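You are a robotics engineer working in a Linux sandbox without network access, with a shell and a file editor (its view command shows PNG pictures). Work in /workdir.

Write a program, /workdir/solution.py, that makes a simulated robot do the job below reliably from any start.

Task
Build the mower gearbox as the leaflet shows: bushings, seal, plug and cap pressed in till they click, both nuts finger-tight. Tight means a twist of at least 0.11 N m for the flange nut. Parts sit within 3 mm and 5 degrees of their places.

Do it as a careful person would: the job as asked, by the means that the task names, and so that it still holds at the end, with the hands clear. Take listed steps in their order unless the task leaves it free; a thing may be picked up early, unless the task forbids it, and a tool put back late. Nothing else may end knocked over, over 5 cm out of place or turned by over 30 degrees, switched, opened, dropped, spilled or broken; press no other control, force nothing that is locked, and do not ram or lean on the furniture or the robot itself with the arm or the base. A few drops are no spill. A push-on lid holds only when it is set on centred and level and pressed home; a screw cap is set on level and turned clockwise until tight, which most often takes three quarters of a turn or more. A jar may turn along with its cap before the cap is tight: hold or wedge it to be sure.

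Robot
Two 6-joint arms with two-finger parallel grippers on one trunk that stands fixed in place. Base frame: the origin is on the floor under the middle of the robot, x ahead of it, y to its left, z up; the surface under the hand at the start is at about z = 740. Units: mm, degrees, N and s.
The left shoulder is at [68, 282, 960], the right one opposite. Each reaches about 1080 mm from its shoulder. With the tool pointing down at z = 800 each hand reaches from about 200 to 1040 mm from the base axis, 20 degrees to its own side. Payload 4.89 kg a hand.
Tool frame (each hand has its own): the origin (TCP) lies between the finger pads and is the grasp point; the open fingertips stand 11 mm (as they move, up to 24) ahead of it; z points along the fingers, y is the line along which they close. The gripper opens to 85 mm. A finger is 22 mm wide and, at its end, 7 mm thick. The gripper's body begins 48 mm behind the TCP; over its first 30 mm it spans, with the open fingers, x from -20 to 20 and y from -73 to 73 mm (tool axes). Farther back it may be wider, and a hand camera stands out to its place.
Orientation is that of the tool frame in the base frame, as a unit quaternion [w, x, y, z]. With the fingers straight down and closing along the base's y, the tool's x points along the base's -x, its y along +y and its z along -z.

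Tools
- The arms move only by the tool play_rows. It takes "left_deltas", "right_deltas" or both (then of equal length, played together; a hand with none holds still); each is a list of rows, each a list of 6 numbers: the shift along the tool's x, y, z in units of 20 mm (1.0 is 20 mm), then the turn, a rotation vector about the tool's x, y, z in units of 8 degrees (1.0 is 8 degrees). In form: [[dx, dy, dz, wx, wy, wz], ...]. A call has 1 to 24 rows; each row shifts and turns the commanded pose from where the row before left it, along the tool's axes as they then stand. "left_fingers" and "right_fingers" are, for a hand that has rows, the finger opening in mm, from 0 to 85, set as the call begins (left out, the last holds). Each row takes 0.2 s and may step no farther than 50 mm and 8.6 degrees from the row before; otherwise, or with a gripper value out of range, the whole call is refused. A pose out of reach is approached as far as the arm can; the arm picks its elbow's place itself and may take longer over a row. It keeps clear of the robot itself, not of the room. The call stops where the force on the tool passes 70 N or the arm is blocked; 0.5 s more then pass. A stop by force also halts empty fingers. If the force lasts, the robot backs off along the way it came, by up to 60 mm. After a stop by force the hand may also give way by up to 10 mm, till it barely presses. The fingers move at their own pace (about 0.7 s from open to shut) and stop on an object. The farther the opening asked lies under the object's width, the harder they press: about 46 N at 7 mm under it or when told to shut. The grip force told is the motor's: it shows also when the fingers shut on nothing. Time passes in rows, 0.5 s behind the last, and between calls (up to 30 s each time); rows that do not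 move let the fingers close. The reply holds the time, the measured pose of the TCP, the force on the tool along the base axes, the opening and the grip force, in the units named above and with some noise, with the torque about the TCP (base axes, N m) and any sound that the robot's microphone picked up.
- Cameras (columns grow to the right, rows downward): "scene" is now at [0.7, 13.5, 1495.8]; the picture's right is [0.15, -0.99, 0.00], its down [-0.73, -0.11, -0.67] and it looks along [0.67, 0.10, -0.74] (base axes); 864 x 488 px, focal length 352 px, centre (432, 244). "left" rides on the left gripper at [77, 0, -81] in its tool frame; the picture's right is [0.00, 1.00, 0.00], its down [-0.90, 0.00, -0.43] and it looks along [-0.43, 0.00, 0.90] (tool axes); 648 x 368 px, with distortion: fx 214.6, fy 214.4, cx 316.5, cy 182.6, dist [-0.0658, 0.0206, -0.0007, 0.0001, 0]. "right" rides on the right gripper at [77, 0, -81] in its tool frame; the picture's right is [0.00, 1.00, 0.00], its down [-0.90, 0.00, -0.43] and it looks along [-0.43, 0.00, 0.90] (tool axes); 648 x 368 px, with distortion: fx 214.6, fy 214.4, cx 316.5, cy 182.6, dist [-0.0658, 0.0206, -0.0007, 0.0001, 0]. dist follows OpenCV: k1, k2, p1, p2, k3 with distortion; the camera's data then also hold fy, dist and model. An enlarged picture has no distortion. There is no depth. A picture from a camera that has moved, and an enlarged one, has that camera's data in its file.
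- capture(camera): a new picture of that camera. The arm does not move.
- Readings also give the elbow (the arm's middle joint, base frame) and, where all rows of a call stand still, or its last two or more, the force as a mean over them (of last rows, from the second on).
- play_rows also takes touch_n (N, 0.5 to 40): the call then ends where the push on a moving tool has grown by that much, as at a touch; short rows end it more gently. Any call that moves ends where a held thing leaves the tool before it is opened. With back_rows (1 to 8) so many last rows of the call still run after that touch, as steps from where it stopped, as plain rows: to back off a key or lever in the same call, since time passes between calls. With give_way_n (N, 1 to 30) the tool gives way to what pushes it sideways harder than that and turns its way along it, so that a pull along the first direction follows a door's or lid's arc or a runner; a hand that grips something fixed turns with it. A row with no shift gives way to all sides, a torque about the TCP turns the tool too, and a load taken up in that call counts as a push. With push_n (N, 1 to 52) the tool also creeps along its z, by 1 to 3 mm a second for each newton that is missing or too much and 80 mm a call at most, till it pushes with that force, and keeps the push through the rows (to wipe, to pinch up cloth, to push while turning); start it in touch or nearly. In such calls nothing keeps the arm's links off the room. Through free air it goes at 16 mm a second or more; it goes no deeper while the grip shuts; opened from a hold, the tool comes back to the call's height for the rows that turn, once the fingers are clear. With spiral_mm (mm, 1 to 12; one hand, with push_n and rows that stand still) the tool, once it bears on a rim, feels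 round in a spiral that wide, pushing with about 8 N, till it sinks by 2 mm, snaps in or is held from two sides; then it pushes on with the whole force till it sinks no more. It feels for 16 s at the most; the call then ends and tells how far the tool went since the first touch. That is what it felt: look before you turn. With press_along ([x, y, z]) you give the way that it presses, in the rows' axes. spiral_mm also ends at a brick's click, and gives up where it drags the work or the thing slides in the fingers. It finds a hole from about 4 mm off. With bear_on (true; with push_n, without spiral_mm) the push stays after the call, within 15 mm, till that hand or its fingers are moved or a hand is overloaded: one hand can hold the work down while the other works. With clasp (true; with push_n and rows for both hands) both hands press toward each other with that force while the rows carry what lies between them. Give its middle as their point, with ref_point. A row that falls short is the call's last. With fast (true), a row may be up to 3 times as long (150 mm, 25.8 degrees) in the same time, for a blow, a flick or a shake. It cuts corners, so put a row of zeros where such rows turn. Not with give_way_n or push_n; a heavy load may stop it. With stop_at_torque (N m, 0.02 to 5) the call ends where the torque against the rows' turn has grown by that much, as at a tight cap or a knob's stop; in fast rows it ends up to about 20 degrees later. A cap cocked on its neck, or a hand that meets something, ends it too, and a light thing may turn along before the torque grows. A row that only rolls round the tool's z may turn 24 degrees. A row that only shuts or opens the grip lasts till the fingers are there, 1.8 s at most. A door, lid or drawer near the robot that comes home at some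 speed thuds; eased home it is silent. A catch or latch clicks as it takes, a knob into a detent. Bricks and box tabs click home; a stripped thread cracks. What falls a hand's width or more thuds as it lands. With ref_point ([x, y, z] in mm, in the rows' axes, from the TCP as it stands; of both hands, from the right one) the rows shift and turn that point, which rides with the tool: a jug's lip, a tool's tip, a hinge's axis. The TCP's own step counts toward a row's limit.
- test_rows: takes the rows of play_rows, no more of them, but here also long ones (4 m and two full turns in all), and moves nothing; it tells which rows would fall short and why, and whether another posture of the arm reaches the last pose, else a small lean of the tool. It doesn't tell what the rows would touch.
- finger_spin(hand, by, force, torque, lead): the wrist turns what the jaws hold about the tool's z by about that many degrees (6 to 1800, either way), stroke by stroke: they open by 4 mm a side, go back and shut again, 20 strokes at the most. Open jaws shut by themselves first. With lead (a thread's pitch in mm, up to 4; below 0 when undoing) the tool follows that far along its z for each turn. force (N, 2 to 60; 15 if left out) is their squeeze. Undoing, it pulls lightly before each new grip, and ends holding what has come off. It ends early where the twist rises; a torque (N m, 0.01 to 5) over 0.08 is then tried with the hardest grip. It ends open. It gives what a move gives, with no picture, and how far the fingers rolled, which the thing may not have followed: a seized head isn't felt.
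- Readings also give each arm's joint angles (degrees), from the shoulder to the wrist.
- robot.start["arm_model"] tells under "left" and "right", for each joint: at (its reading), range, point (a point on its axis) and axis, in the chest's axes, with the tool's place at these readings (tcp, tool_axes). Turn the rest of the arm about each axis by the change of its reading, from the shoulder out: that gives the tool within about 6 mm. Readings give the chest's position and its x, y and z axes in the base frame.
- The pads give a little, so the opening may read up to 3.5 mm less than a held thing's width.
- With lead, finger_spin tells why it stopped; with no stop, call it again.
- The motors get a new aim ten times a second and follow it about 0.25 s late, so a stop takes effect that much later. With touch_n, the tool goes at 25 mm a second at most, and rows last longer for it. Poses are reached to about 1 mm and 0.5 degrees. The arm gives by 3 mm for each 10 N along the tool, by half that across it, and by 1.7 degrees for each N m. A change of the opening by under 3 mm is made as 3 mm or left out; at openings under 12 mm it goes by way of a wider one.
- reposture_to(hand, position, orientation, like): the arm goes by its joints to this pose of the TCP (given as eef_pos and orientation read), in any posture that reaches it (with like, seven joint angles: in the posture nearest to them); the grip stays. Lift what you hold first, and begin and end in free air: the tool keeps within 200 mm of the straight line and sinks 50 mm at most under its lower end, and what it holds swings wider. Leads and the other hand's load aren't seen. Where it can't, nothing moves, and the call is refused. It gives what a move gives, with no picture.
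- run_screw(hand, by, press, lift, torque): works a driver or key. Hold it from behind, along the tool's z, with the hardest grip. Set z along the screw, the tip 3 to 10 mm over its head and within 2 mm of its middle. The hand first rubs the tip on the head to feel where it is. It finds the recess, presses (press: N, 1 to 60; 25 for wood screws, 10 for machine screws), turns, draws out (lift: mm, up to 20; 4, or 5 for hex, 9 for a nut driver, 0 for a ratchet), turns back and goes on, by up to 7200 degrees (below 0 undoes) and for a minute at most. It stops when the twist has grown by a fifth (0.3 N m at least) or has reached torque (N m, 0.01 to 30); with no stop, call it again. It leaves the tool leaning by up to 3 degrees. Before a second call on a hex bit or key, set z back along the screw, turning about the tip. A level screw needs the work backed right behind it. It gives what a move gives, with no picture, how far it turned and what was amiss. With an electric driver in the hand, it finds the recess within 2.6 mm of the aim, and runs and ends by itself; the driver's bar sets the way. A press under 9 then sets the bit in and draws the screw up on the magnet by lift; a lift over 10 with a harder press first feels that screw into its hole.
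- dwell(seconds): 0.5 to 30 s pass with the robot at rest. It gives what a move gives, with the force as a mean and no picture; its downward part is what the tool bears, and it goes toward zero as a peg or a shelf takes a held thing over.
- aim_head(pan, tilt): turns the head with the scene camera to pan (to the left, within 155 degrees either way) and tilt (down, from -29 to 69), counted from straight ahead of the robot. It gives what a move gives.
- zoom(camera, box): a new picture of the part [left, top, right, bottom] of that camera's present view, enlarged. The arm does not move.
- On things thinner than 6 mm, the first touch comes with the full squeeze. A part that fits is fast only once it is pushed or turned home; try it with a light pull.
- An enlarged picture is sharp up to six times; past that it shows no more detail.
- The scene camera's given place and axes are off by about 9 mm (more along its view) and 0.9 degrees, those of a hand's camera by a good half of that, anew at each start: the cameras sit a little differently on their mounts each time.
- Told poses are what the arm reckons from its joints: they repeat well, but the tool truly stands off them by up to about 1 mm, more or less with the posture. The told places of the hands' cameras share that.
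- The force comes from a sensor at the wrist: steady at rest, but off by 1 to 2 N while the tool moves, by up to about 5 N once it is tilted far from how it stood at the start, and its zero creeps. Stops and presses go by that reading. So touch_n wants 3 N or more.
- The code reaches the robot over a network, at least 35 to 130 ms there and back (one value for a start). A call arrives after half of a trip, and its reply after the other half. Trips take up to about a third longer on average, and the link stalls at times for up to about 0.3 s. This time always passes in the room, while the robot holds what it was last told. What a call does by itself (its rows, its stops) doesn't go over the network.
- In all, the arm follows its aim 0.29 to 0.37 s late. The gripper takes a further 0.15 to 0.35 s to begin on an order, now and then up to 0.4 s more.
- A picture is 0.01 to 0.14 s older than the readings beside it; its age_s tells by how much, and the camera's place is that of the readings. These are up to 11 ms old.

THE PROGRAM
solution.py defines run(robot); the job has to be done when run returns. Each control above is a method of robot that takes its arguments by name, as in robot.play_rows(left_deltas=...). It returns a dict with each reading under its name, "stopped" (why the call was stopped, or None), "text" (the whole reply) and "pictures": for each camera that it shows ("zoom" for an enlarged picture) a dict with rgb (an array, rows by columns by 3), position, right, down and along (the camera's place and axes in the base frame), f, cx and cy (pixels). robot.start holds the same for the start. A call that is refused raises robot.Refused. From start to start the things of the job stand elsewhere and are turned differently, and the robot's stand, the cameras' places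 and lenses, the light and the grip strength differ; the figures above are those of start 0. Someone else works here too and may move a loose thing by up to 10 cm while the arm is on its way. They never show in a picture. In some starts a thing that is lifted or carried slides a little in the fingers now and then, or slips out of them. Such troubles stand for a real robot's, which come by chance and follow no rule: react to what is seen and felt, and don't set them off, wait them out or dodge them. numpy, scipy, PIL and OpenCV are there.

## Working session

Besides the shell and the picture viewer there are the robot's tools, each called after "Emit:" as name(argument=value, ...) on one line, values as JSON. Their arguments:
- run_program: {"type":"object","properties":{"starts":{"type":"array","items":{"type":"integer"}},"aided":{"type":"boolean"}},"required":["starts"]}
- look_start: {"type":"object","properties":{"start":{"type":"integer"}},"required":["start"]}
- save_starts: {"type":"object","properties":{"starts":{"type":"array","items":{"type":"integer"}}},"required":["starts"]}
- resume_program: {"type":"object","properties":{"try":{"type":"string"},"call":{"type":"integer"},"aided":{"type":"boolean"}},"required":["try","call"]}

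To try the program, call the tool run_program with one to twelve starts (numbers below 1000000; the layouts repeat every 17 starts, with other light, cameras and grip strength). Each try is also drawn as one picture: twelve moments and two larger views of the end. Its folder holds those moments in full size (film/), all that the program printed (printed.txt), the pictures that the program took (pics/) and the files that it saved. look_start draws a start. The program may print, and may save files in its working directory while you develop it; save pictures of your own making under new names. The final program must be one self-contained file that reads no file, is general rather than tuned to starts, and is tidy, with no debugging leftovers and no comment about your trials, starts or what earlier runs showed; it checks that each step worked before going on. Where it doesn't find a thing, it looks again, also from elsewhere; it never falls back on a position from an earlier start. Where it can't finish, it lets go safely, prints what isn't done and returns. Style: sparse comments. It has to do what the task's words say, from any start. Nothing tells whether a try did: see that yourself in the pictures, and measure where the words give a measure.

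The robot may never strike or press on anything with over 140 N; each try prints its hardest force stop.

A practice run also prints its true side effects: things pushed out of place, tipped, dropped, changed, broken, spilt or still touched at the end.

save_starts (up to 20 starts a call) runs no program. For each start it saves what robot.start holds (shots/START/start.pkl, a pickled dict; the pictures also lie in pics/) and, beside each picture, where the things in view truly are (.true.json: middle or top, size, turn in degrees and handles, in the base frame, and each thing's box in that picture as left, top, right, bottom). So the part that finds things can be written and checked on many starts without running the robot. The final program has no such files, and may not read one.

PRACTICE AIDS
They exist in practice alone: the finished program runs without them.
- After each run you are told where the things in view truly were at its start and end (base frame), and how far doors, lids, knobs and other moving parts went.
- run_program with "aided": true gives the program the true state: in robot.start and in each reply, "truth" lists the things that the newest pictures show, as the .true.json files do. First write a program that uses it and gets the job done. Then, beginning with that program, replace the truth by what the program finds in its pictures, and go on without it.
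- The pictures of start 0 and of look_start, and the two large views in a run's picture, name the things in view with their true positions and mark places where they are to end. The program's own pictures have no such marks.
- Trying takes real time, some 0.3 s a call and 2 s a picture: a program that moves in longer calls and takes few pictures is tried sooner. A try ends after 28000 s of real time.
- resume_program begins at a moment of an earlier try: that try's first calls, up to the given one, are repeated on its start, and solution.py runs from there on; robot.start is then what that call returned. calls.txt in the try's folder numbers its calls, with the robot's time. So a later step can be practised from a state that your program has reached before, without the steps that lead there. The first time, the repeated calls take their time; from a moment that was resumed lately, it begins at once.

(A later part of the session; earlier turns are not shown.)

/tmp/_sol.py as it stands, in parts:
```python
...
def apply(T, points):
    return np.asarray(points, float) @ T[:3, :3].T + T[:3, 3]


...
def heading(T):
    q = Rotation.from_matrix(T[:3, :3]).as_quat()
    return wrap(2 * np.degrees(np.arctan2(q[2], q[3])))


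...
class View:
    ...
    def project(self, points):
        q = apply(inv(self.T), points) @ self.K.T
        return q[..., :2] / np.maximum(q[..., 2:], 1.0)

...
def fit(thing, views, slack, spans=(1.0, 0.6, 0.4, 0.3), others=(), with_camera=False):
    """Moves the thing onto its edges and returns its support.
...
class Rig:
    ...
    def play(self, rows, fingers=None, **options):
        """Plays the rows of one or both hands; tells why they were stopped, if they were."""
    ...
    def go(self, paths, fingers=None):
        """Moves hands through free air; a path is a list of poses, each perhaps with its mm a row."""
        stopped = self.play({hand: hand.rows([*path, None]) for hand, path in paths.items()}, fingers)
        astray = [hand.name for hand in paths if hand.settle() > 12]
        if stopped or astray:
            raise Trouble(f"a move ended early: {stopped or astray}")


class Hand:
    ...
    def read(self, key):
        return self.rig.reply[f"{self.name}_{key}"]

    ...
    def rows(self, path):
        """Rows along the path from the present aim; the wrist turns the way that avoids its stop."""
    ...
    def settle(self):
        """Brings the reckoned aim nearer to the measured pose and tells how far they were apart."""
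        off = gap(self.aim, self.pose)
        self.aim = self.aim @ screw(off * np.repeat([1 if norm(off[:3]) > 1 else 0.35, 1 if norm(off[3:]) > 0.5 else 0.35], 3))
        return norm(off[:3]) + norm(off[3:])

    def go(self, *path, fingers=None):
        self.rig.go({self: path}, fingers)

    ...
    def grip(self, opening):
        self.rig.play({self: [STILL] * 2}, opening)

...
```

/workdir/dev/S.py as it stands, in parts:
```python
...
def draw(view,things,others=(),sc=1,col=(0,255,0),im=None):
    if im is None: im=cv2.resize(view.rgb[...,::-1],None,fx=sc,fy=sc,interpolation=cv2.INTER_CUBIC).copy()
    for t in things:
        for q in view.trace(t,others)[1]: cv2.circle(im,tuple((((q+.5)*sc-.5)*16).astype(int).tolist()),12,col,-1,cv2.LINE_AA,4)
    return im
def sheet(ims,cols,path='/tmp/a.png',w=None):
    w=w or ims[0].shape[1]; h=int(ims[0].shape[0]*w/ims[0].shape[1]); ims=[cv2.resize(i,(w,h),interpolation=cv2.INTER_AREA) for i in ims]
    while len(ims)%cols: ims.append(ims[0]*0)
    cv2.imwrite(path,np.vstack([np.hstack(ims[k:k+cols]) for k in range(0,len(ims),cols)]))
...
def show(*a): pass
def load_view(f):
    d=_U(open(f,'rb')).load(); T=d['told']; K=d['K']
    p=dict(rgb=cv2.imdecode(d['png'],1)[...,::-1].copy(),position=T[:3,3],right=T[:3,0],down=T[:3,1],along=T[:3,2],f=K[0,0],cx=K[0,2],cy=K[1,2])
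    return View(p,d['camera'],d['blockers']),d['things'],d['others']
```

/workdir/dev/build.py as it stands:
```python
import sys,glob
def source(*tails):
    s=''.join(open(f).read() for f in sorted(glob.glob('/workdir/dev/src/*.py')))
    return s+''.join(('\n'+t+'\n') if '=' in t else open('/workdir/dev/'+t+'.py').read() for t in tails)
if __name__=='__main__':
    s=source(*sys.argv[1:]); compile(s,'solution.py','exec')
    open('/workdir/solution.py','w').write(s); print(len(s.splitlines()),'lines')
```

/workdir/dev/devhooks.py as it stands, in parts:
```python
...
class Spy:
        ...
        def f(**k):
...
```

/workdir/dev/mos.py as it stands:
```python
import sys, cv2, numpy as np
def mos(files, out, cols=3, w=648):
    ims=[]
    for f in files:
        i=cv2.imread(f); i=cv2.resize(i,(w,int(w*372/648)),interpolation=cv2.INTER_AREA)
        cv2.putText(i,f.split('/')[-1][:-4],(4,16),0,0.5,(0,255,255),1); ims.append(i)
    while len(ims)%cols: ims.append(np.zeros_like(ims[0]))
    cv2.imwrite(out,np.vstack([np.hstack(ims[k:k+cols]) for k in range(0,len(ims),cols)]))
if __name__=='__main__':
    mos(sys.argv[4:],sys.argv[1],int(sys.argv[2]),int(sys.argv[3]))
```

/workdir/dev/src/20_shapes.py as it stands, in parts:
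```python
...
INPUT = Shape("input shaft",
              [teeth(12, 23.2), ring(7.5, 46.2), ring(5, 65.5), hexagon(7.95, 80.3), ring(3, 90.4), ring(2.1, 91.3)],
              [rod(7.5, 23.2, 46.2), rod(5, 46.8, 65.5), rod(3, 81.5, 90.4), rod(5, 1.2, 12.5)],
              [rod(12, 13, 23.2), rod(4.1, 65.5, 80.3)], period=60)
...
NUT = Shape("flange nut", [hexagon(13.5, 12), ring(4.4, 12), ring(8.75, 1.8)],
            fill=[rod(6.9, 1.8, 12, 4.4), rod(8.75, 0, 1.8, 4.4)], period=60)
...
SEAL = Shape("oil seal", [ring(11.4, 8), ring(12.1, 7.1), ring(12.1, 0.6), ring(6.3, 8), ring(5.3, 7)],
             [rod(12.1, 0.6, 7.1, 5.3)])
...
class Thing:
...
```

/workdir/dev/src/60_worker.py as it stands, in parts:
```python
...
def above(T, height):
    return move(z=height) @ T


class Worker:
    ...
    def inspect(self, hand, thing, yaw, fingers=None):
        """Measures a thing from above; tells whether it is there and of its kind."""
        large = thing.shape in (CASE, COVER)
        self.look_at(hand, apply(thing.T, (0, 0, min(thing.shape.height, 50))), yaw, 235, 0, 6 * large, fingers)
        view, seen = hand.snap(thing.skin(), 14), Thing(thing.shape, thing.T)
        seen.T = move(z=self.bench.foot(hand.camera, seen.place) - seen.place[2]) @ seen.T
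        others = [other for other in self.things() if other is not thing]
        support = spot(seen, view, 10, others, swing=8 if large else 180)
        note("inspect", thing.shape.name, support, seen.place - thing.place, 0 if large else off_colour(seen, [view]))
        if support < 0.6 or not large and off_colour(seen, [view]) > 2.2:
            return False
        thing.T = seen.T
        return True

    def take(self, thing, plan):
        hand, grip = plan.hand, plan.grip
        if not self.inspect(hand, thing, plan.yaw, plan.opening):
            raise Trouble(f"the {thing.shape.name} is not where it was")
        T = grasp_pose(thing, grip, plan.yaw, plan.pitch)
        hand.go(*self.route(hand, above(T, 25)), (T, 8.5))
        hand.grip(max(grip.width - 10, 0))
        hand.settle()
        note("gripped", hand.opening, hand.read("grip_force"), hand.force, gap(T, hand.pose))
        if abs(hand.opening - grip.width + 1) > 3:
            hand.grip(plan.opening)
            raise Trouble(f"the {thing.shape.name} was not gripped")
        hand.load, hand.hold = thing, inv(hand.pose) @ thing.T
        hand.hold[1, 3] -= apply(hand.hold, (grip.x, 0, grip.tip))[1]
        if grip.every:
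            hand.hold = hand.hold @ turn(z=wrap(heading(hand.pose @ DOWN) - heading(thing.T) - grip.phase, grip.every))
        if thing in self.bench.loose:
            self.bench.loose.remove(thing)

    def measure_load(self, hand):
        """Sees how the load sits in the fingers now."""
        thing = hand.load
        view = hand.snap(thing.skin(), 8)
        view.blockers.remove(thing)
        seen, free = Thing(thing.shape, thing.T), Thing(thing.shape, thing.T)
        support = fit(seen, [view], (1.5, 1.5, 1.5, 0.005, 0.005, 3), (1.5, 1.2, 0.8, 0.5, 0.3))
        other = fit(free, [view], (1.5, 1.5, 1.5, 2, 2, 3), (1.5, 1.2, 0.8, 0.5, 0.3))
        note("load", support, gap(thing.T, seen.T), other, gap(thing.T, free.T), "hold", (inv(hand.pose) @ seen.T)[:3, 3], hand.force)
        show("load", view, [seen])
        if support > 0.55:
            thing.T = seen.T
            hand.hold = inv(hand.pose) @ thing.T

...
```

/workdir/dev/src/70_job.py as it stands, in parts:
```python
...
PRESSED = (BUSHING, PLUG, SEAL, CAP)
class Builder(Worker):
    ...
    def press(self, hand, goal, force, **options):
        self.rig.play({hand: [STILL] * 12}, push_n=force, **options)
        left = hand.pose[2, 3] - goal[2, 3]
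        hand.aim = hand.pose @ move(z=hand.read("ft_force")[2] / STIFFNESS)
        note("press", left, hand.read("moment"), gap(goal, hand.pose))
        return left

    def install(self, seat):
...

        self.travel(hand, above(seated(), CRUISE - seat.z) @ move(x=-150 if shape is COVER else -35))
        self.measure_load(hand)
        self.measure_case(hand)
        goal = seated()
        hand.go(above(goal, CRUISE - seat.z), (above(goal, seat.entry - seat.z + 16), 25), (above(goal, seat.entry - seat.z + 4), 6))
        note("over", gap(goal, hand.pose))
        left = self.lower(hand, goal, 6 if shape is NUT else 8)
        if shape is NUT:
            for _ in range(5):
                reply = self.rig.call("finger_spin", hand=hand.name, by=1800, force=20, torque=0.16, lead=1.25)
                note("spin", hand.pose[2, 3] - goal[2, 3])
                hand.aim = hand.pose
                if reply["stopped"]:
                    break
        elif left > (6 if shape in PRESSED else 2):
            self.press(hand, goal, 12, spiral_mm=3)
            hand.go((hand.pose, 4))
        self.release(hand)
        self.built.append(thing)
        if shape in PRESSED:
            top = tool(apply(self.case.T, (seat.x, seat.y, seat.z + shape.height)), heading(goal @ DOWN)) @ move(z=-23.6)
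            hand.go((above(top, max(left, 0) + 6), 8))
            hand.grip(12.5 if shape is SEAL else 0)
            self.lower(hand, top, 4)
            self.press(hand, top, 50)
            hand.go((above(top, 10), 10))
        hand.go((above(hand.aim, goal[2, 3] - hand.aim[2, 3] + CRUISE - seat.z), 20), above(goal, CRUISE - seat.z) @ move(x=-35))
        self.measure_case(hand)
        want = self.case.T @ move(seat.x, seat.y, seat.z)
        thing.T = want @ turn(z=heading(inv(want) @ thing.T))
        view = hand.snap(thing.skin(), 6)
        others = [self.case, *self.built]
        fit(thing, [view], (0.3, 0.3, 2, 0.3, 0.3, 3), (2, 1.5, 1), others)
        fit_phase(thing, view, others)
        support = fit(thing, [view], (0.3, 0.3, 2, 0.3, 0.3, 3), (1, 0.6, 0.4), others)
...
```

View /tmp/a.png

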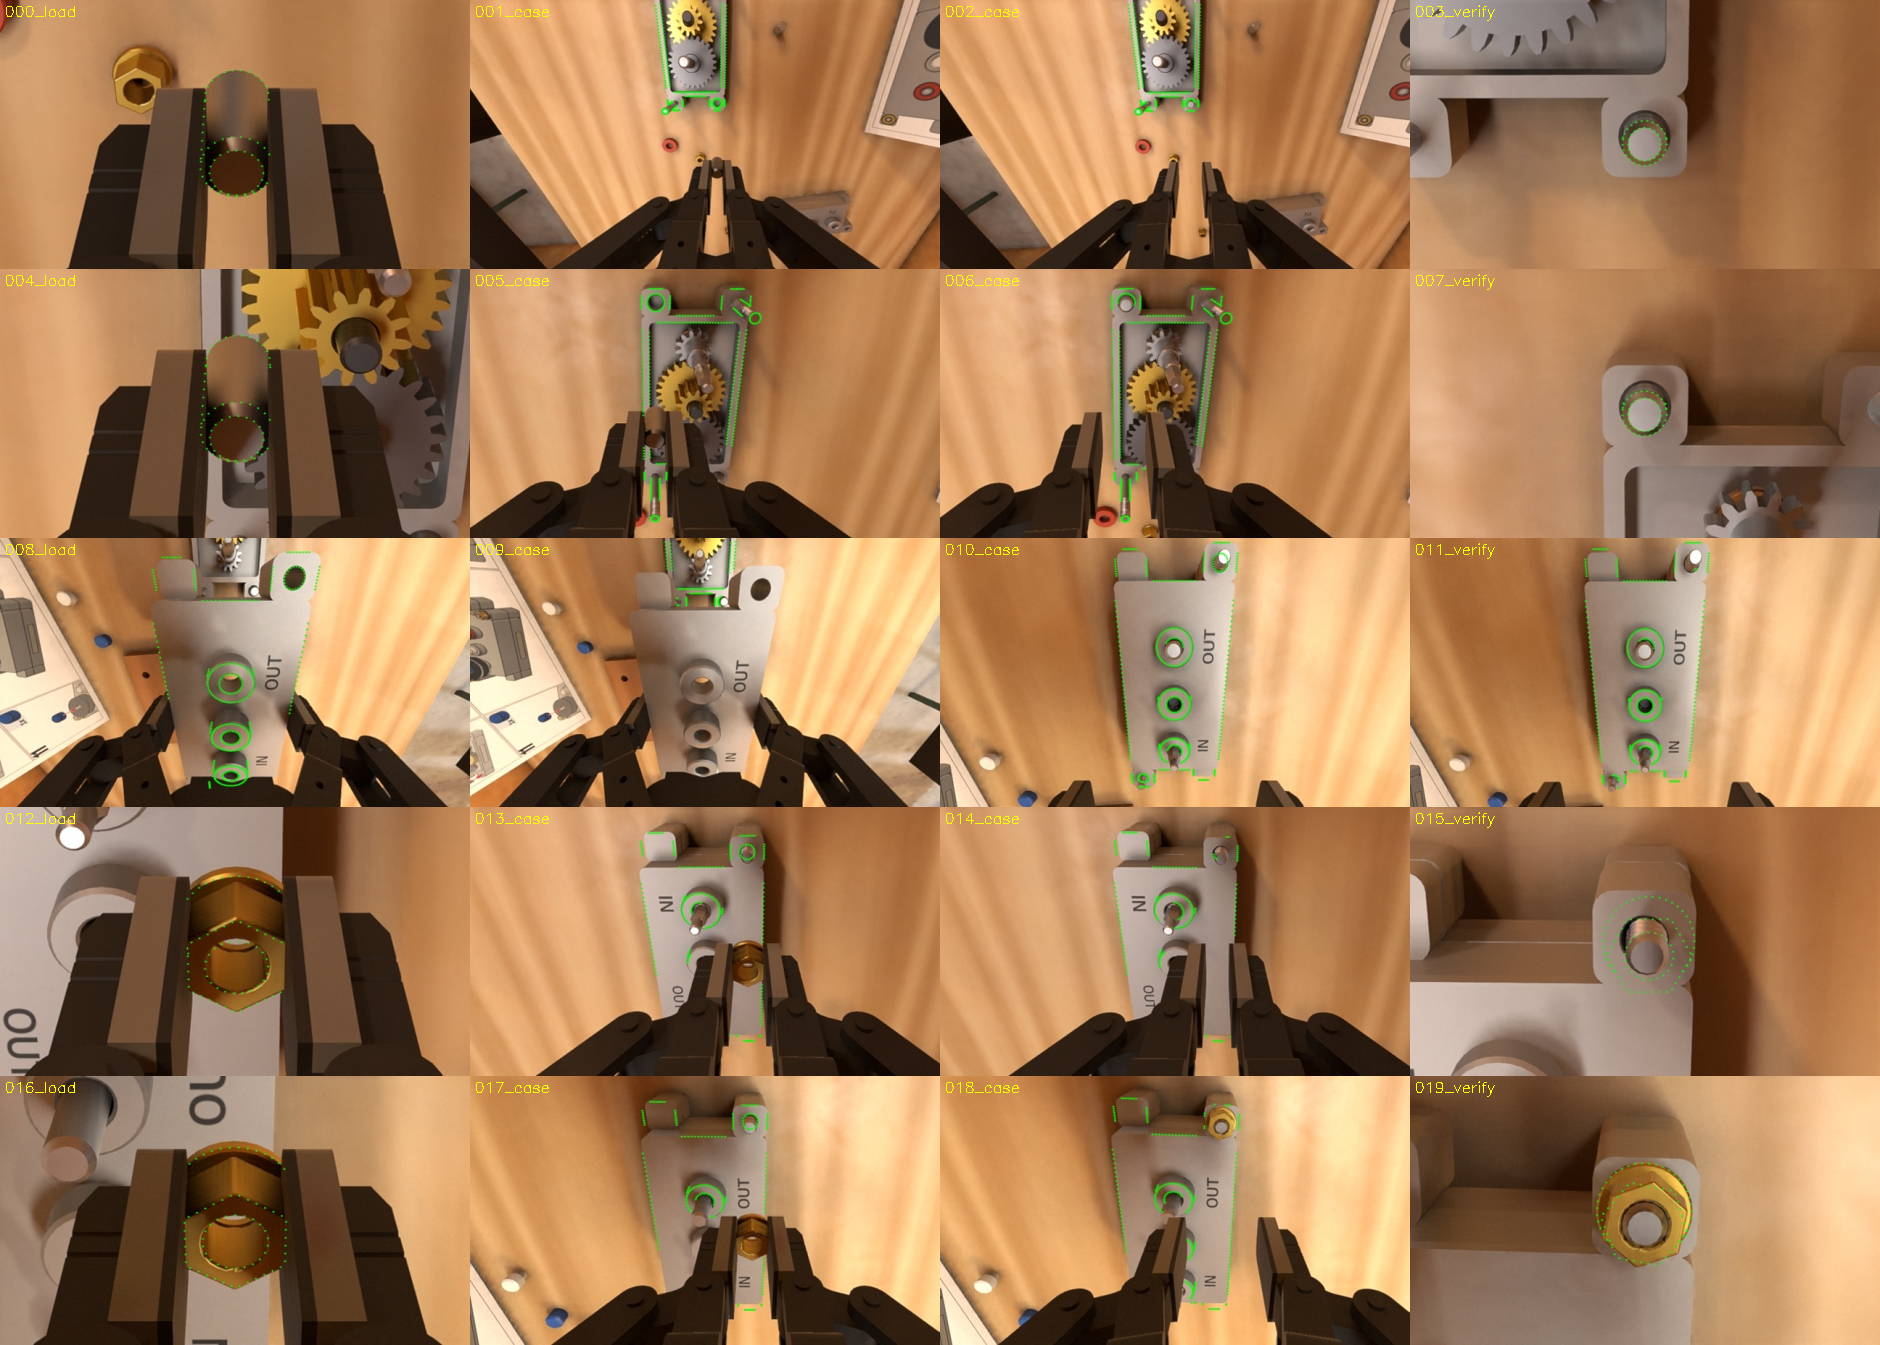

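```bash
cd /workdir; python3 - <<'E'
p='dev/src/60_worker.py'; s=open(p).read()
s=s.replace("support = fit(seen, [view], (1.5, 1.5, 1.5, 0.005, 0.005, 3), (1.5, 1.2, 0.8, 0.5, 0.3))","support = fit(seen, [view], (1.5, 1.5, 0.01, 0.005, 0.005, 3), (1.5, 1.2, 0.8, 0.5, 0.3))")
s=s.replace('show("load", view, [seen])','show("load", view, [Thing(thing.shape, thing.T)])').replace("if support > 0.55:","if support > 0.45:")
s=s.replace('''        if support < 0.6 or not large''','''        show("inspect", view, [seen], others)
        if support < 0.6 or not large''')
open(p,'w').write(s)
p='dev/src/70_job.py'; s=open(p).read()
s=s.replace('''        if shape is NUT:
            for _ in range(5):''','''        if left > (seat.entry - seat.z - 2.5 if shape in PRESSED + (NUT,) else 2):
            left = self.press(hand, goal, 12, spiral_mm=3)
            hand.aim = hand.pose
        if shape is NUT:
            for _ in range(5):''')
s=s.replace('''        elif left > (6 if shape in PRESSED else 2):
            self.press(hand, goal, 12, spiral_mm=3)
            hand.go((hand.pose, 4))
''','')
open(p,'w').write(s)
E
python3 dev/build.py devhooks tail_phys "RESUME=('/workdir/runs/014_start7/state_12.pkl',12)"
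```

```text
1232 lines
```

Emit:
resume_program(try="014_start7", call=234)

```text
start 7: the program ran to its end; ended at 626 s after 25 calls; force stops 0; side effects: none; picture: runs/015_start7/film.png
truly, at the start (base frame, mm): gear case middle [637.0, 73.0, 775.0], turned -95.0 degrees; input shaft middle [795.0, 498.0, 786.0], turned -50.0 degrees; idler shaft middle [775.0, 315.0, 773.0], turned -90.0 degrees; cluster gear middle [501.0, 56.0, 756.0], turned 168.0 degrees; output gear middle [530.0, 241.0, 784.0], turned 3.0 degrees; dowel pin middle [739.0, 75.0, 750.0], turned -166.0 degrees; dowel pin middle [604.0, 303.0, 750.0], turned 33.0 degrees; gear cover middle [806.0, -241.0, 762.0], turned -174.0 degrees; drive pulley middle [618.0, 453.0, 747.0], turned 128.0 degrees; bronze bushing middle [754.0, 179.0, 746.0], turned -12.0 degrees; bronze bushing middle [764.0, 38.0, 746.0], turned 135.0 degrees; bronze bushing middle [548.0, 152.0, 746.0], turned -175.0 degrees; flange nut middle [621.0, -99.0, 746.0], turned -122.0 degrees; flange nut middle [660.0, -285.0, 746.0], turned -83.0 degrees; oil seal middle [574.0, -71.0, 744.0], turned -106.0 degrees; vent plug middle [843.0, 145.0, 749.0], turned 37.0 degrees
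truly, at the end (base frame, mm): gear case middle [638.0, 74.0, 775.0], turned -98.0 degrees; input shaft middle [644.0, 119.0, 789.0], turned -175.0 degrees; idler shaft middle [639.0, 81.0, 770.0], turned 173.0 degrees; cluster gear middle [639.0, 81.0, 772.0], turned 105.0 degrees; output gear middle [634.0, 43.0, 787.0], turned -79.0 degrees; dowel pin middle [620.0, 155.0, 764.0], turned 112.0 degrees; gear cover middle [638.0, 74.0, 786.0], turned -97.0 degrees; drive pulley middle [618.0, 453.0, 747.0], turned 128.0 degrees; flange nut middle [692.0, 221.0, 748.0], turned -134.0 degrees; flange nut middle [600.0, 0.0, 803.0], turned -17.0 degrees; oil seal middle [574.0, -70.0, 744.0], turned -105.0 degrees; vent plug middle [639.0, 81.0, 810.0], turned -46.0 degrees; rocker arm middle [639.0, 615.0, 747.0], turned -86.0 degrees; rocker arm middle [639.0, 670.0, 747.0], turned -94.0 degrees; clogged filter middle [640.0, -460.0, 763.0], turned -90.0 degrees; push rod middle [770.0, 606.0, 811.0], turned -90.0 degrees
13 the oil seal was not gripped
```

```bash
cd /workdir; cut -c1-420 runs/015_start7/log.txt | grep -v " view " | grep -v -E "^#[0-9]+ t=[0-9.]+ r=[0-9]+  (left|right)=[0-9]+ \["; python3 dev/mos.py /tmp/a.png 5 380 runs/015_start7/v/*.jpg
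```

```text
=== state 12 at call 234
      plan vent plug left 12.59 345.00 34
#236 t=583.8 r=19  left=16 left_fingers=34.0 [905.5, 128.6, 908.6] F[0.6, 0.6, 0.3] w33.9 
      inspect vent plug 0.88 [-1.   -1.13 -0.71] 0.05
#239 t=589.0 r=32  left=2 left_fingers=6.0 [843.2, 145.4, 771.9] F[0.9, 0.1, 1.2] w15.9 
      gripped 15.90 36.80 [ 0.74 -0.14  1.04] [-0.06  0.56 -0.41 -0.11  0.01 -0.07]
      load 0.64 [-0.68  0.39 -0.    0.    0.   -0.  ] 0.69 [ 0.05  0.14 -1.   -0.18 -0.21  0.  ] hold [ 0.8   0.18 33.41] [0.9 0.5 0.1]
      case 0.84 [ 0.06 -0.51 -0.84  0.    0.   -0.03] [637.61  73.63 762.04]
      over [  0.16  -0.39 -12.65  -0.04   0.16   0.15]
#244 t=597.6 r=66  touch_n=8 left=8 [638.1, 79.9, 834.8] F[0.9, -0.2, 2.2] w15.9 stopped in row 7 (left hand): TOUCH
      lower 2.35 [0.0, 0.14, -0.01] [ 0.09 -0.1  -2.35 -0.04  0.16  0.15]
#245 t=599.4 r=77  left=2 left_fingers=24.9 [638.1, 79.9, 834.7] F[0.7, 0.2, 0.7] w24.4 
#247 t=602.4 r=84  left=2 left_fingers=0.0 [638.7, 80.4, 848.4] F[0.7, 0.2, 0.5] w0.0 
#248 t=603.8 r=93  touch_n=4 left=6 [638.9, 80.3, 843.1] F[0.7, 0.6, 1.2] w0.0 stopped in row 4 (left hand): TOUCH
      lower 2.66 [-0.1, 0.08, 0.0] [-0.22  0.39 -2.66 -0.15  0.17  0.15]
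#249 t=607.0 r=122  push_n=50 left=12 [639.2, 80.1, 841.3] F[-7.3, 4.1, 49.8] w0.0 heard: snap
      press 0.86 [0.1, 0.35, -0.01] [-0.38  0.71 -0.86 -0.8   0.22  0.15]
      case 0.82 [ 0.21 -0.08  0.05 -0.    0.   -0.06] [637.51  73.43 762.09]
      verify 0.82 [ 0.42  0.08  0.3   0.01 -0.03 14.85] 15.00
=== state 13 at call 253
      plan oil seal right 14.58 30.00 42.20
#255 t=618.2 r=161  right=14 right_fingers=42.2 [639.1, -33.5, 896.7] F[0.2, -0.1, -0.3] w42.0 
      inspect oil seal 0.98 [-1.08  0.52 -0.52] 0.58
#258 t=624.0 r=177  right=2 right_fingers=14.2 [574.2, -70.0, 764.4] F[0.6, 0.1, -0.1] w20.0 
      gripped 20.00 25.10 [ 0.61 -0.03  0.12] [-0.48  0.27 -0.53  0.03 -0.11  0.09]
#259 t=625.5 r=181  right=2 right_fingers=42.2 [574.2, -70.0, 764.4] F[0.8, 0.1, 0.3] w42.3 
      TROUBLE the oil seal was not gripped
```

View /tmp/a.png

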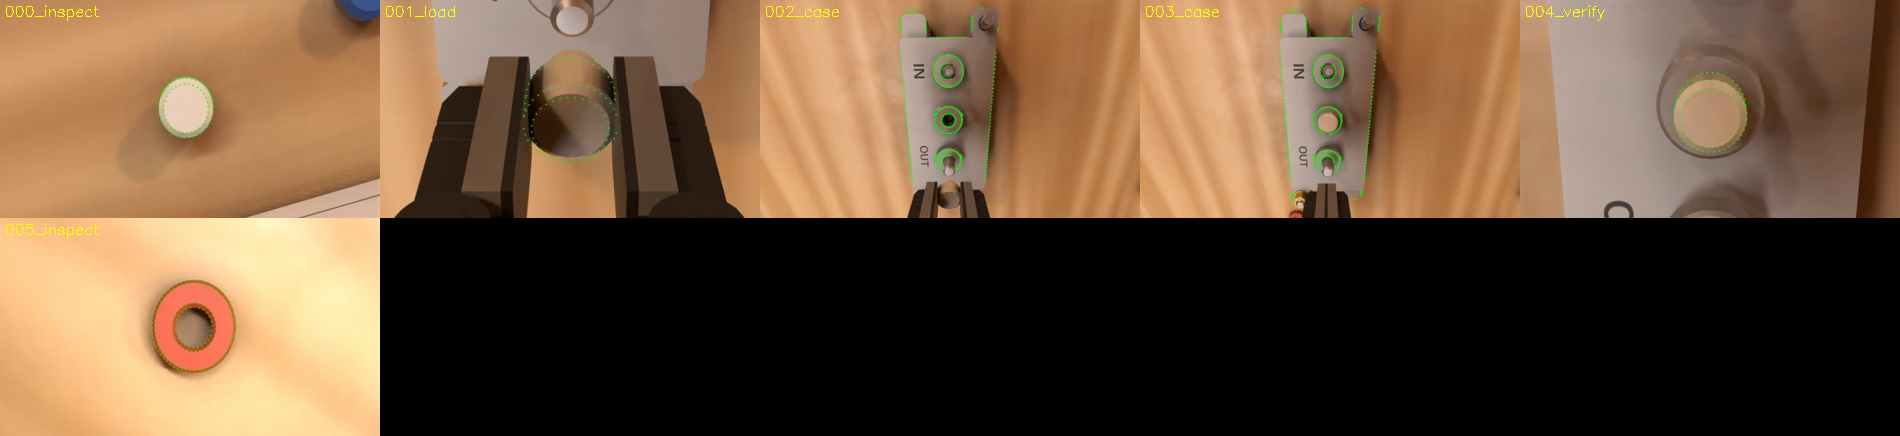

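```bash
cd /workdir; python3 - <<'E'
p='dev/src/60_worker.py'; s=open(p).read()
s=s.replace("hand.grip(max(grip.width - 10, 0))","hand.grip(max(grip.width - (3.5 if thing.shape is SEAL else 10), 0))")
open(p,'w').write(s)
E
python3 dev/build.py devhooks tail_phys "RESUME=('/workdir/runs/014_start7/state_12.pkl',12)"
```

```text
1232 lines
```

Emit:
resume_program(try="014_start7", call=234)

```text
start 7: the program ran to its end; ended at 643 s after 35 calls; force stops 0; side effects: gb seal is still touched; picture: runs/016_start7/film.png
truly, at the start (base frame, mm): gear case middle [637.0, 73.0, 775.0], turned -95.0 degrees; input shaft middle [795.0, 498.0, 786.0], turned -50.0 degrees; idler shaft middle [775.0, 315.0, 773.0], turned -90.0 degrees; cluster gear middle [501.0, 56.0, 756.0], turned 168.0 degrees; output gear middle [530.0, 241.0, 784.0], turned 3.0 degrees; dowel pin middle [739.0, 75.0, 750.0], turned -166.0 degrees; dowel pin middle [604.0, 303.0, 750.0], turned 33.0 degrees; gear cover middle [806.0, -241.0, 762.0], turned -174.0 degrees; drive pulley middle [618.0, 453.0, 747.0], turned 128.0 degrees; bronze bushing middle [754.0, 179.0, 746.0], turned -12.0 degrees; bronze bushing middle [764.0, 38.0, 746.0], turned 135.0 degrees; bronze bushing middle [548.0, 152.0, 746.0], turned -175.0 degrees; flange nut middle [621.0, -99.0, 746.0], turned -122.0 degrees; flange nut middle [660.0, -285.0, 746.0], turned -83.0 degrees; oil seal middle [574.0, -71.0, 744.0], turned -106.0 degrees; vent plug middle [843.0, 145.0, 749.0], turned 37.0 degrees
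truly, at the end (base frame, mm): gear case middle [638.0, 74.0, 775.0], turned -98.0 degrees; input shaft middle [644.0, 119.0, 789.0], turned -175.0 degrees; output gear middle [634.0, 43.0, 787.0], turned -79.0 degrees; gear cover middle [638.0, 74.0, 786.0], turned -97.0 degrees; drive pulley middle [618.0, 453.0, 747.0], turned 128.0 degrees; flange nut middle [692.0, 221.0, 748.0], turned -134.0 degrees; flange nut middle [600.0, 0.0, 803.0], turned -17.0 degrees; oil seal middle [634.0, 43.0, 813.0], turned -50.0 degrees; vent plug middle [639.0, 81.0, 810.0], turned -45.0 degrees; push cap middle [826.0, 204.0, 746.0], turned -109.0 degrees; leaflet middle [977.0, 140.0, 873.0], turned -89.0 degrees; rocker arm middle [639.0, 615.0, 747.0], turned -86.0 degrees; rocker arm middle [639.0, 670.0, 747.0], turned -94.0 degrees; push rod middle [770.0, 606.0, 811.0], turned -90.0 degrees; push rod middle [770.0, 654.0, 811.0], turned -90.0 degrees
13 a move ended early: stopped in row 3 (right hand): the held thing left the tool; the commanded pose is now the measured one
```

```bash
cd /workdir; cut -c1-420 runs/016_start7/log.txt | grep -v " view " | grep -v -E "^#[0-9]+ t=[0-9.]+ r=[0-9]+  (left|right)=[0-9]+ \[" | sed -n '/state 13/,$p'; python3 dev/mos.py /tmp/a.png 5 380 $(ls runs/016_start7/v/*.jpg | tail -n +6)
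```

```text
=== state 13 at call 253
      plan oil seal right 14.58 30.00 42.20
#255 t=618.5 r=148  right=14 right_fingers=42.2 [639.1, -32.6, 896.0] F[0.2, -0.3, 0.0] w42.0 
      inspect oil seal 0.98 [-1.21  0.73 -0.53] 0.50
#258 t=623.4 r=164  right=2 right_fingers=20.7 [574.4, -70.4, 764.5] F[0.1, 0.1, -0.1] w22.3 
      gripped 22.30 5.30 [0.16 0.08 0.1 ] [-0.47 -0.42 -0.63 -0.25  0.05  0.09]
      load 0.77 [ 0.57  0.16 -0.    0.   -0.   -0.  ] 0.78 [ 1.17  0.46 -0.8   0.11 -0.98 -0.  ] hold [-0.13 -0.15 26.18] [ 0.4  0.4 -0.4]
      case 0.81 [-0.14  0.35  0.87 -0.   -0.   -0.01] [638.19  73.62 762.87]
      over [  0.12  -0.6  -26.36   0.09  -0.04   0.11]
#263 t=631.2 r=209  touch_n=8 right=13 [634.3, 43.3, 846.0] F[0.5, 0.6, -0.2] w23.5 stopped in row 8 (right hand): TOUCH
      lower 11.95 [-0.09, 0.06, 0.0] [ -0.53  -0.17 -11.95   0.    -0.12   0.11]
#264 t=632.8 r=215  right=2 right_fingers=32.5 [633.9, 42.5, 847.3] F[0.0, 0.4, -0.1] w32.8 
#266 t=635.9 r=223  right=2 right_fingers=12.5 [633.9, 42.5, 858.2] F[0.3, 0.3, -0.7] w12.8 
#267 t=638.2 r=235  touch_n=4 right=10 [634.0, 42.5, 842.6] F[0.3, 0.0, 0.9] w12.8 stopped in row 8 (right hand): TOUCH
      lower 3.13 [0.02, 0.04, 0.01] [ 0.4   0.   -3.13 -0.25 -0.06  0.11]
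#268 t=641.4 r=267  push_n=50 right=12 [633.8, 42.9, 841.3] F[-10.9, -7.6, 48.8] w13.3 heard: snap
      press 1.83 [-0.17, 0.67, 0.1] [ 0.03  0.26 -1.83  0.06 -0.25  0.04]
      TROUBLE a move ended early: stopped in row 3 (right hand): the held thing left the tool; the commanded pose is now the measured one
```

View /tmp/a.png

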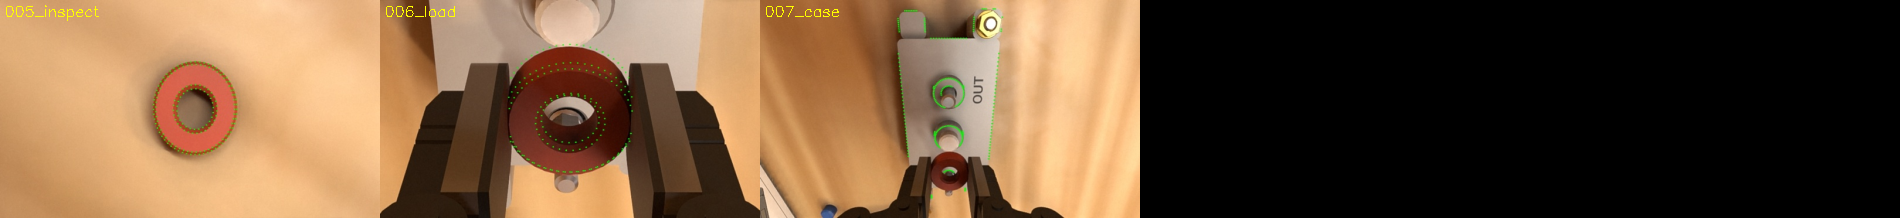

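```bash
cd /workdir; python3 - <<'E'
p='dev/src/70_job.py'; s=open(p).read()
s=s.replace("            hand.go((above(top, 10), 10))\n","""            if self.rig.play({hand: hand.rows([(above(top, 10), 10)])}, 25 if shape is SEAL else 0):
                hand.aim = hand.pose
            hand.settle()
""")
open(p,'w').write(s)
p='dev/src/60_worker.py'; s=open(p).read()
s=s.replace("(3.5 if thing.shape is SEAL else 10)","(2.5 if thing.shape is SEAL else 10)")
open(p,'w').write(s)
E
python3 dev/build.py devhooks tail_phys "RESUME=('/workdir/runs/014_start7/state_12.pkl',12)"
```

```text
1234 lines
```

Emit:
resume_program(try="014_start7", call=234)

```text
start 7: the program ran to its end; ended at 719 s after 72 calls; force stops 0; side effects: none; picture: runs/017_start7/film.png
truly, at the start (base frame, mm): gear case middle [637.0, 73.0, 775.0], turned -95.0 degrees; input shaft middle [795.0, 498.0, 786.0], turned -50.0 degrees; idler shaft middle [775.0, 315.0, 773.0], turned -90.0 degrees; cluster gear middle [501.0, 56.0, 756.0], turned 168.0 degrees; output gear middle [530.0, 241.0, 784.0], turned 3.0 degrees; dowel pin middle [739.0, 75.0, 750.0], turned -166.0 degrees; dowel pin middle [604.0, 303.0, 750.0], turned 33.0 degrees; gear cover middle [806.0, -241.0, 762.0], turned -174.0 degrees; drive pulley middle [618.0, 453.0, 747.0], turned 128.0 degrees; bronze bushing middle [754.0, 179.0, 746.0], turned -12.0 degrees; bronze bushing middle [764.0, 38.0, 746.0], turned 135.0 degrees; bronze bushing middle [548.0, 152.0, 746.0], turned -175.0 degrees; flange nut middle [621.0, -99.0, 746.0], turned -122.0 degrees; flange nut middle [660.0, -285.0, 746.0], turned -83.0 degrees; oil seal middle [574.0, -71.0, 744.0], turned -106.0 degrees; vent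 plug middle [843.0, 145.0, 749.0], turned 37.0 degrees
truly, at the end (base frame, mm): gear case middle [640.0, 75.0, 775.0], turned -98.0 degrees; input shaft middle [646.0, 119.0, 789.0], turned -169.0 degrees; output gear middle [635.0, 44.0, 787.0], turned -80.0 degrees; gear cover middle [640.0, 74.0, 786.0], turned -98.0 degrees; drive pulley middle [646.0, 119.0, 816.0], turned 138.0 degrees; flange nut middle [692.0, 221.0, 748.0], turned -134.0 degrees; flange nut middle [601.0, 1.0, 803.0], turned -17.0 degrees; oil seal middle [635.0, 44.0, 813.0], turned -55.0 degrees; vent plug middle [641.0, 81.0, 810.0], turned -47.0 degrees; push cap middle [646.0, 119.0, 831.0], turned 153.0 degrees; leaflet middle [977.0, 140.0, 873.0], turned -89.0 degrees; airbox cover middle [690.0, -630.0, 857.0], turned -90.0 degrees; clogged filter middle [640.0, -460.0, 763.0], turned -90.0 degrees
```

```bash
cd /workdir; cut -c1-420 runs/017_start7/log.txt | grep -v " view " | grep -v -E "^#[0-9]+ t=[0-9.]+ r=[0-9]+  (left|right)=[0-9]+ \[" | sed -n '/state 13/,$p'; python3 dev/mos.py /tmp/a.png 5 380 $(ls runs/017_start7/v/*.jpg | tail -n +6)
```

```text
=== state 13 at call 253
      plan oil seal right 14.58 30.00 42.20
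#255 t=618.7 r=131  right=14 right_fingers=42.2 [639.6, -32.8, 896.8] F[0.1, 0.0, -0.2] w42.0 
      inspect oil seal 0.98 [-1.21  0.69 -0.57] 0.50
#258 t=624.6 r=144  right=2 right_fingers=21.7 [574.1, -70.2, 764.2] F[0.0, 0.2, -0.1] w24.9 stopped in row 2 (right hand): the held thing left the tool; the commanded pose is now the measured one
      gripped 24.90 1.10 [-0.18  0.14  0.09] [-0.33 -0.06 -0.37  0.14 -0.08 -0.02]
      load 0.79 [ 0.39  0.01 -0.   -0.    0.   -0.  ] 0.83 [ 1.27  0.53 -1.26  0.44 -0.96 -0.  ] hold [ 0.02 -0.19 25.92] [ 0.1 -0.1 -0.7]
      case 0.80 [-0.25  0.42  0.4  -0.   -0.   -0.13] [638.03  73.75 762.7 ]
      over [  0.13  -0.71 -26.08   0.02   0.07   0.1 ]
#263 t=633.1 r=183  touch_n=8 right=13 [634.4, 43.5, 833.8] F[0.0, 0.6, -0.2] w23.5 stopped in row 12 (right hand): TOUCH
      lower 0.18 [-0.09, -0.01, 0.0] [-0.55 -0.75 -0.18  0.02  0.07  0.1 ]
#264 t=634.5 r=191  right=2 right_fingers=32.5 [634.4, 43.5, 833.9] F[-0.1, 0.7, -0.1] w31.9 
#266 t=637.4 r=198  right=2 right_fingers=12.5 [634.4, 43.7, 846.1] F[0.5, 0.6, -0.3] w11.9 
#267 t=638.8 r=206  touch_n=4 right=6 [634.6, 43.6, 842.6] F[0.1, 0.5, 0.4] w11.9 stopped in row 4 (right hand): TOUCH
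      lower 3.30 [-0.05, 0.03, 0.0] [-0.66 -0.69 -3.3   0.    0.    0.1 ]
#268 t=642.0 r=236  push_n=50 right=12 [635.0, 43.4, 841.2] F[-8.5, -6.2, 50.2] w13.3 heard: snap
      press 1.90 [-0.21, 0.55, 0.01] [-0.51 -1.11 -1.9   0.15 -0.17  0.02]
#269 t=643.3 r=247  right=3 right_fingers=25.0 [632.8, 42.7, 844.8] F[-0.1, -0.2, -0.5] w25.2 
      case 0.77 [ 0.27  0.27  0.07 -0.   -0.    0.07] [638.27  73.45 762.76]
      verify 0.95 [ -0.43  -0.18   0.58  -0.09   0.   149.9 ] 150.00
=== state 14 at call 272
      plan pulley left 15.47 375.00 65.80
#274 t=652.0 r=263  left=9 left_fingers=65.8 [691.5, 470.8, 900.6] F[-0.2, 0.5, 1.0] w66.1 
      inspect pulley 0.96 [-0.44 -0.73 -0.59] 0.25
#277 t=657.2 r=273  left=2 left_fingers=37.8 [618.1, 452.7, 761.7] F[0.4, 0.1, 1.6] w47.6 
      gripped 47.60 36.70 [0.52 0.5  1.23] [ 0.34  0.54 -0.53  0.21  0.14  0.05]
      load 0.81 [-0.46  0.39 -0.   -0.    0.   -0.4 ] 0.82 [-0.4   0.34 -0.1  -0.09  0.02 -0.4 ] hold [ 0.19  0.17 23.09] [0.9 0.4 0.1]
      case 0.79 [-0.04 -0.69 -0.63  0.   -0.    0.32] [637.59  73.59 762.13]
      over [ -0.33  -0.08 -29.48  -0.15   0.01   0.02]
#282 t=665.2 r=298  touch_n=8 left=14 [644.5, 118.4, 843.2] F[0.2, 0.5, 2.0] w47.6 stopped in row 9 (left hand): TOUCH
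      lower 12.98 [-0.07, 0.09, 0.01] [ -0.68  -0.57 -12.98  -0.15   0.01   0.02]
#283 t=682.5 r=449  push_n=12 spiral_mm=3 left=12 [644.8, 117.6, 842.7] F[2.3, 5.1, 6.7] w46.4 the left tool went since the first touch: [0.5, -0.7, -0.6]
      press 12.48 [0.18, 0.0, -0.02] [ -0.36  -1.36 -12.48   0.06  -0.53   1.1 ]
#284 t=684.5 r=459  left=2 left_fingers=55.4 [644.8, 117.7, 842.7] F[0.4, 0.0, 0.5] w55.7 
      case 0.77 [-0.72  1.31  0.24  0.   -0.   -0.78] [638.98  74.13 762.37]
      verify 0.24 [ -0.11   0.07  -0.3    0.16  -0.02 132.05] 162.62
=== state 15 at call 287
      plan push cap left 12.86 0.00 36
#288 t=688.9 r=467  left=7 left_fingers=36.0 [902.0, 203.6, 899.2] F[0.8, 0.1, 0.7] w35.7 
      inspect push cap 0.97 [-1.24 -0.92 -0.77] 0.09
#291 t=693.9 r=477  left=2 left_fingers=8.0 [825.6, 203.3, 765.4] F[0.8, 0.4, 1.3] w17.7 
      gripped 17.70 39.20 [0.61 0.36 1.28] [ 0.16  0.22 -0.46 -0.    0.11 -0.11]
      load 0.80 [ 0.06  0.19  0.   -0.    0.    0.  ] 0.85 [-0.77  0.23  0.84  0.15  1.2  -0.  ] hold [-0.28  0.19 26.96] [1.4 0.4 0.3]
      case 0.72 [-0.02  0.22  0.06 -0.    0.    0.08] [639.2   74.12 762.44]
      over [  0.31  -0.02 -13.4   -0.07  -0.03   0.05]
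#296 t=701.8 r=506  touch_n=8 left=9 [645.7, 119.0, 862.3] F[0.9, 0.3, 1.5] w17.7 stopped in row 4 (left hand): TOUCH
      lower 12.40 [-0.04, 0.1, -0.01] [  0.15   0.3  -12.4   -0.07  -0.03   0.05]
#297 t=706.7 r=550  push_n=12 spiral_mm=3 left=12 [645.7, 118.8, 851.7] F[0.9, 0.5, 2.3] w17.7 the left tool went since the first touch: [0.0, 0.0, -10.6] | stopped in row 12 (left hand): it sank and bears again, or is held from two sides; the commanded pose is now the measured one
      press 1.80 [-0.09, 0.1, 0.02] [-0.07  0.33 -1.8   0.17  0.04  0.53]
#298 t=708.0 r=556  left=2 left_fingers=26.7 [645.7, 118.8, 851.7] F[0.7, 0.4, 1.2] w26.7 
#300 t=711.0 r=562  left=2 left_fingers=0.0 [645.6, 118.9, 866.6] F[0.9, 0.0, 0.1] w0.0 
#301 t=712.5 r=569  touch_n=4 left=6 [645.7, 119.0, 861.7] F[0.6, 0.2, 1.8] w0.0 stopped in row 4 (left hand): TOUCH
      lower 2.86 [-0.04, 0.09, 0.0] [ 0.35  0.11 -2.86  0.17  0.15  0.05]
#302 t=715.6 r=600  push_n=50 left=12 [646.6, 118.0, 859.6] F[-6.6, 2.7, 49.5] w0.0 heard: snap
      press 0.76 [0.1, 0.3, -0.02] [-0.51  1.14 -0.76 -0.8   0.22  0.05]
#303 t=717.0 r=612  left=3 left_fingers=0.0 [644.6, 119.2, 864.8] F[0.5, 0.4, 0.4] w0.0 
      case 0.84 [-0.01  0.16  0.22  0.   -0.   -0.14] [639.36  74.1  762.66]
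      verify 0.89 [-0.01 -0.21  0.64  0.18  0.39 -0.53] 0.00
```

View /tmp/a.png

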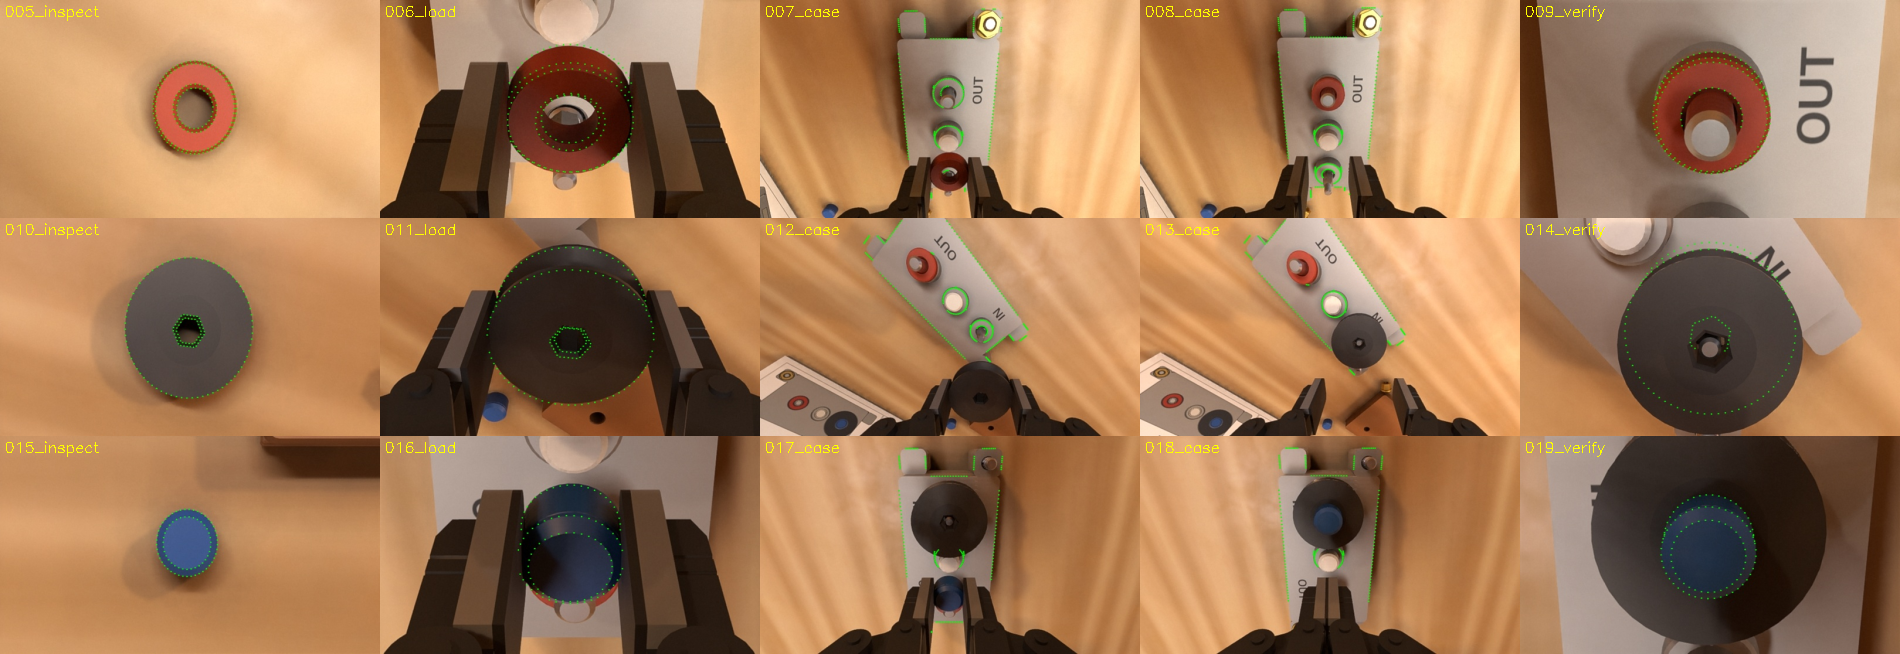

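```bash
cd /workdir; python3 - <<'E'
exec(open('/workdir/dev/S.py').read())
ims=[]
def crop(v,things,others,P,r=60,sc=5):
    uv=v.project(np.array([P],float))[0]; im=draw(v,things,others,sc=sc); raw=draw(v,[],sc=sc)
    x,y=np.int32(uv*sc); R=r*sc; f=lambda a: cv2.resize(np.pad(a,((R,R),(R,R),(0,0)))[y:y+2*R,x:x+2*R],(450,450),interpolation=cv2.INTER_AREA)
    g=lambda a: np.uint8(255*(a/255.)**0.6)
    return [g(f(raw)),g(f(im))]
v,(t,),o=load_view('runs/017_start7/v/010_inspect.pkl'); print('pulley',heading(t.T)); ims+=crop(v,[t],[],apply(t.T,(0,0,15)),40)
v,(t,),o=load_view('runs/017_start7/v/014_verify.pkl'); inp=[x for x in o if x.shape is INPUT][0]; print('input',heading(inp.T)); ims+=crop(v,[inp],[],apply(inp.T,(0,0,85)),60)
v,(t,),o=load_view('runs/017_start7/v/012_case.pkl'); ims+=crop(v,[inp],[t],apply(inp.T,(0,0,80)),25)
v,(t,),o=load_view(glob.glob('runs/013_start7/v/015*.pkl')[0]); ims+=crop(v,[t],[],apply(t.T,(0,0,60)),80)
sheet(ims,4)
E
```

```text
pulley 38.3555184654121
input -175.55292000384247
```

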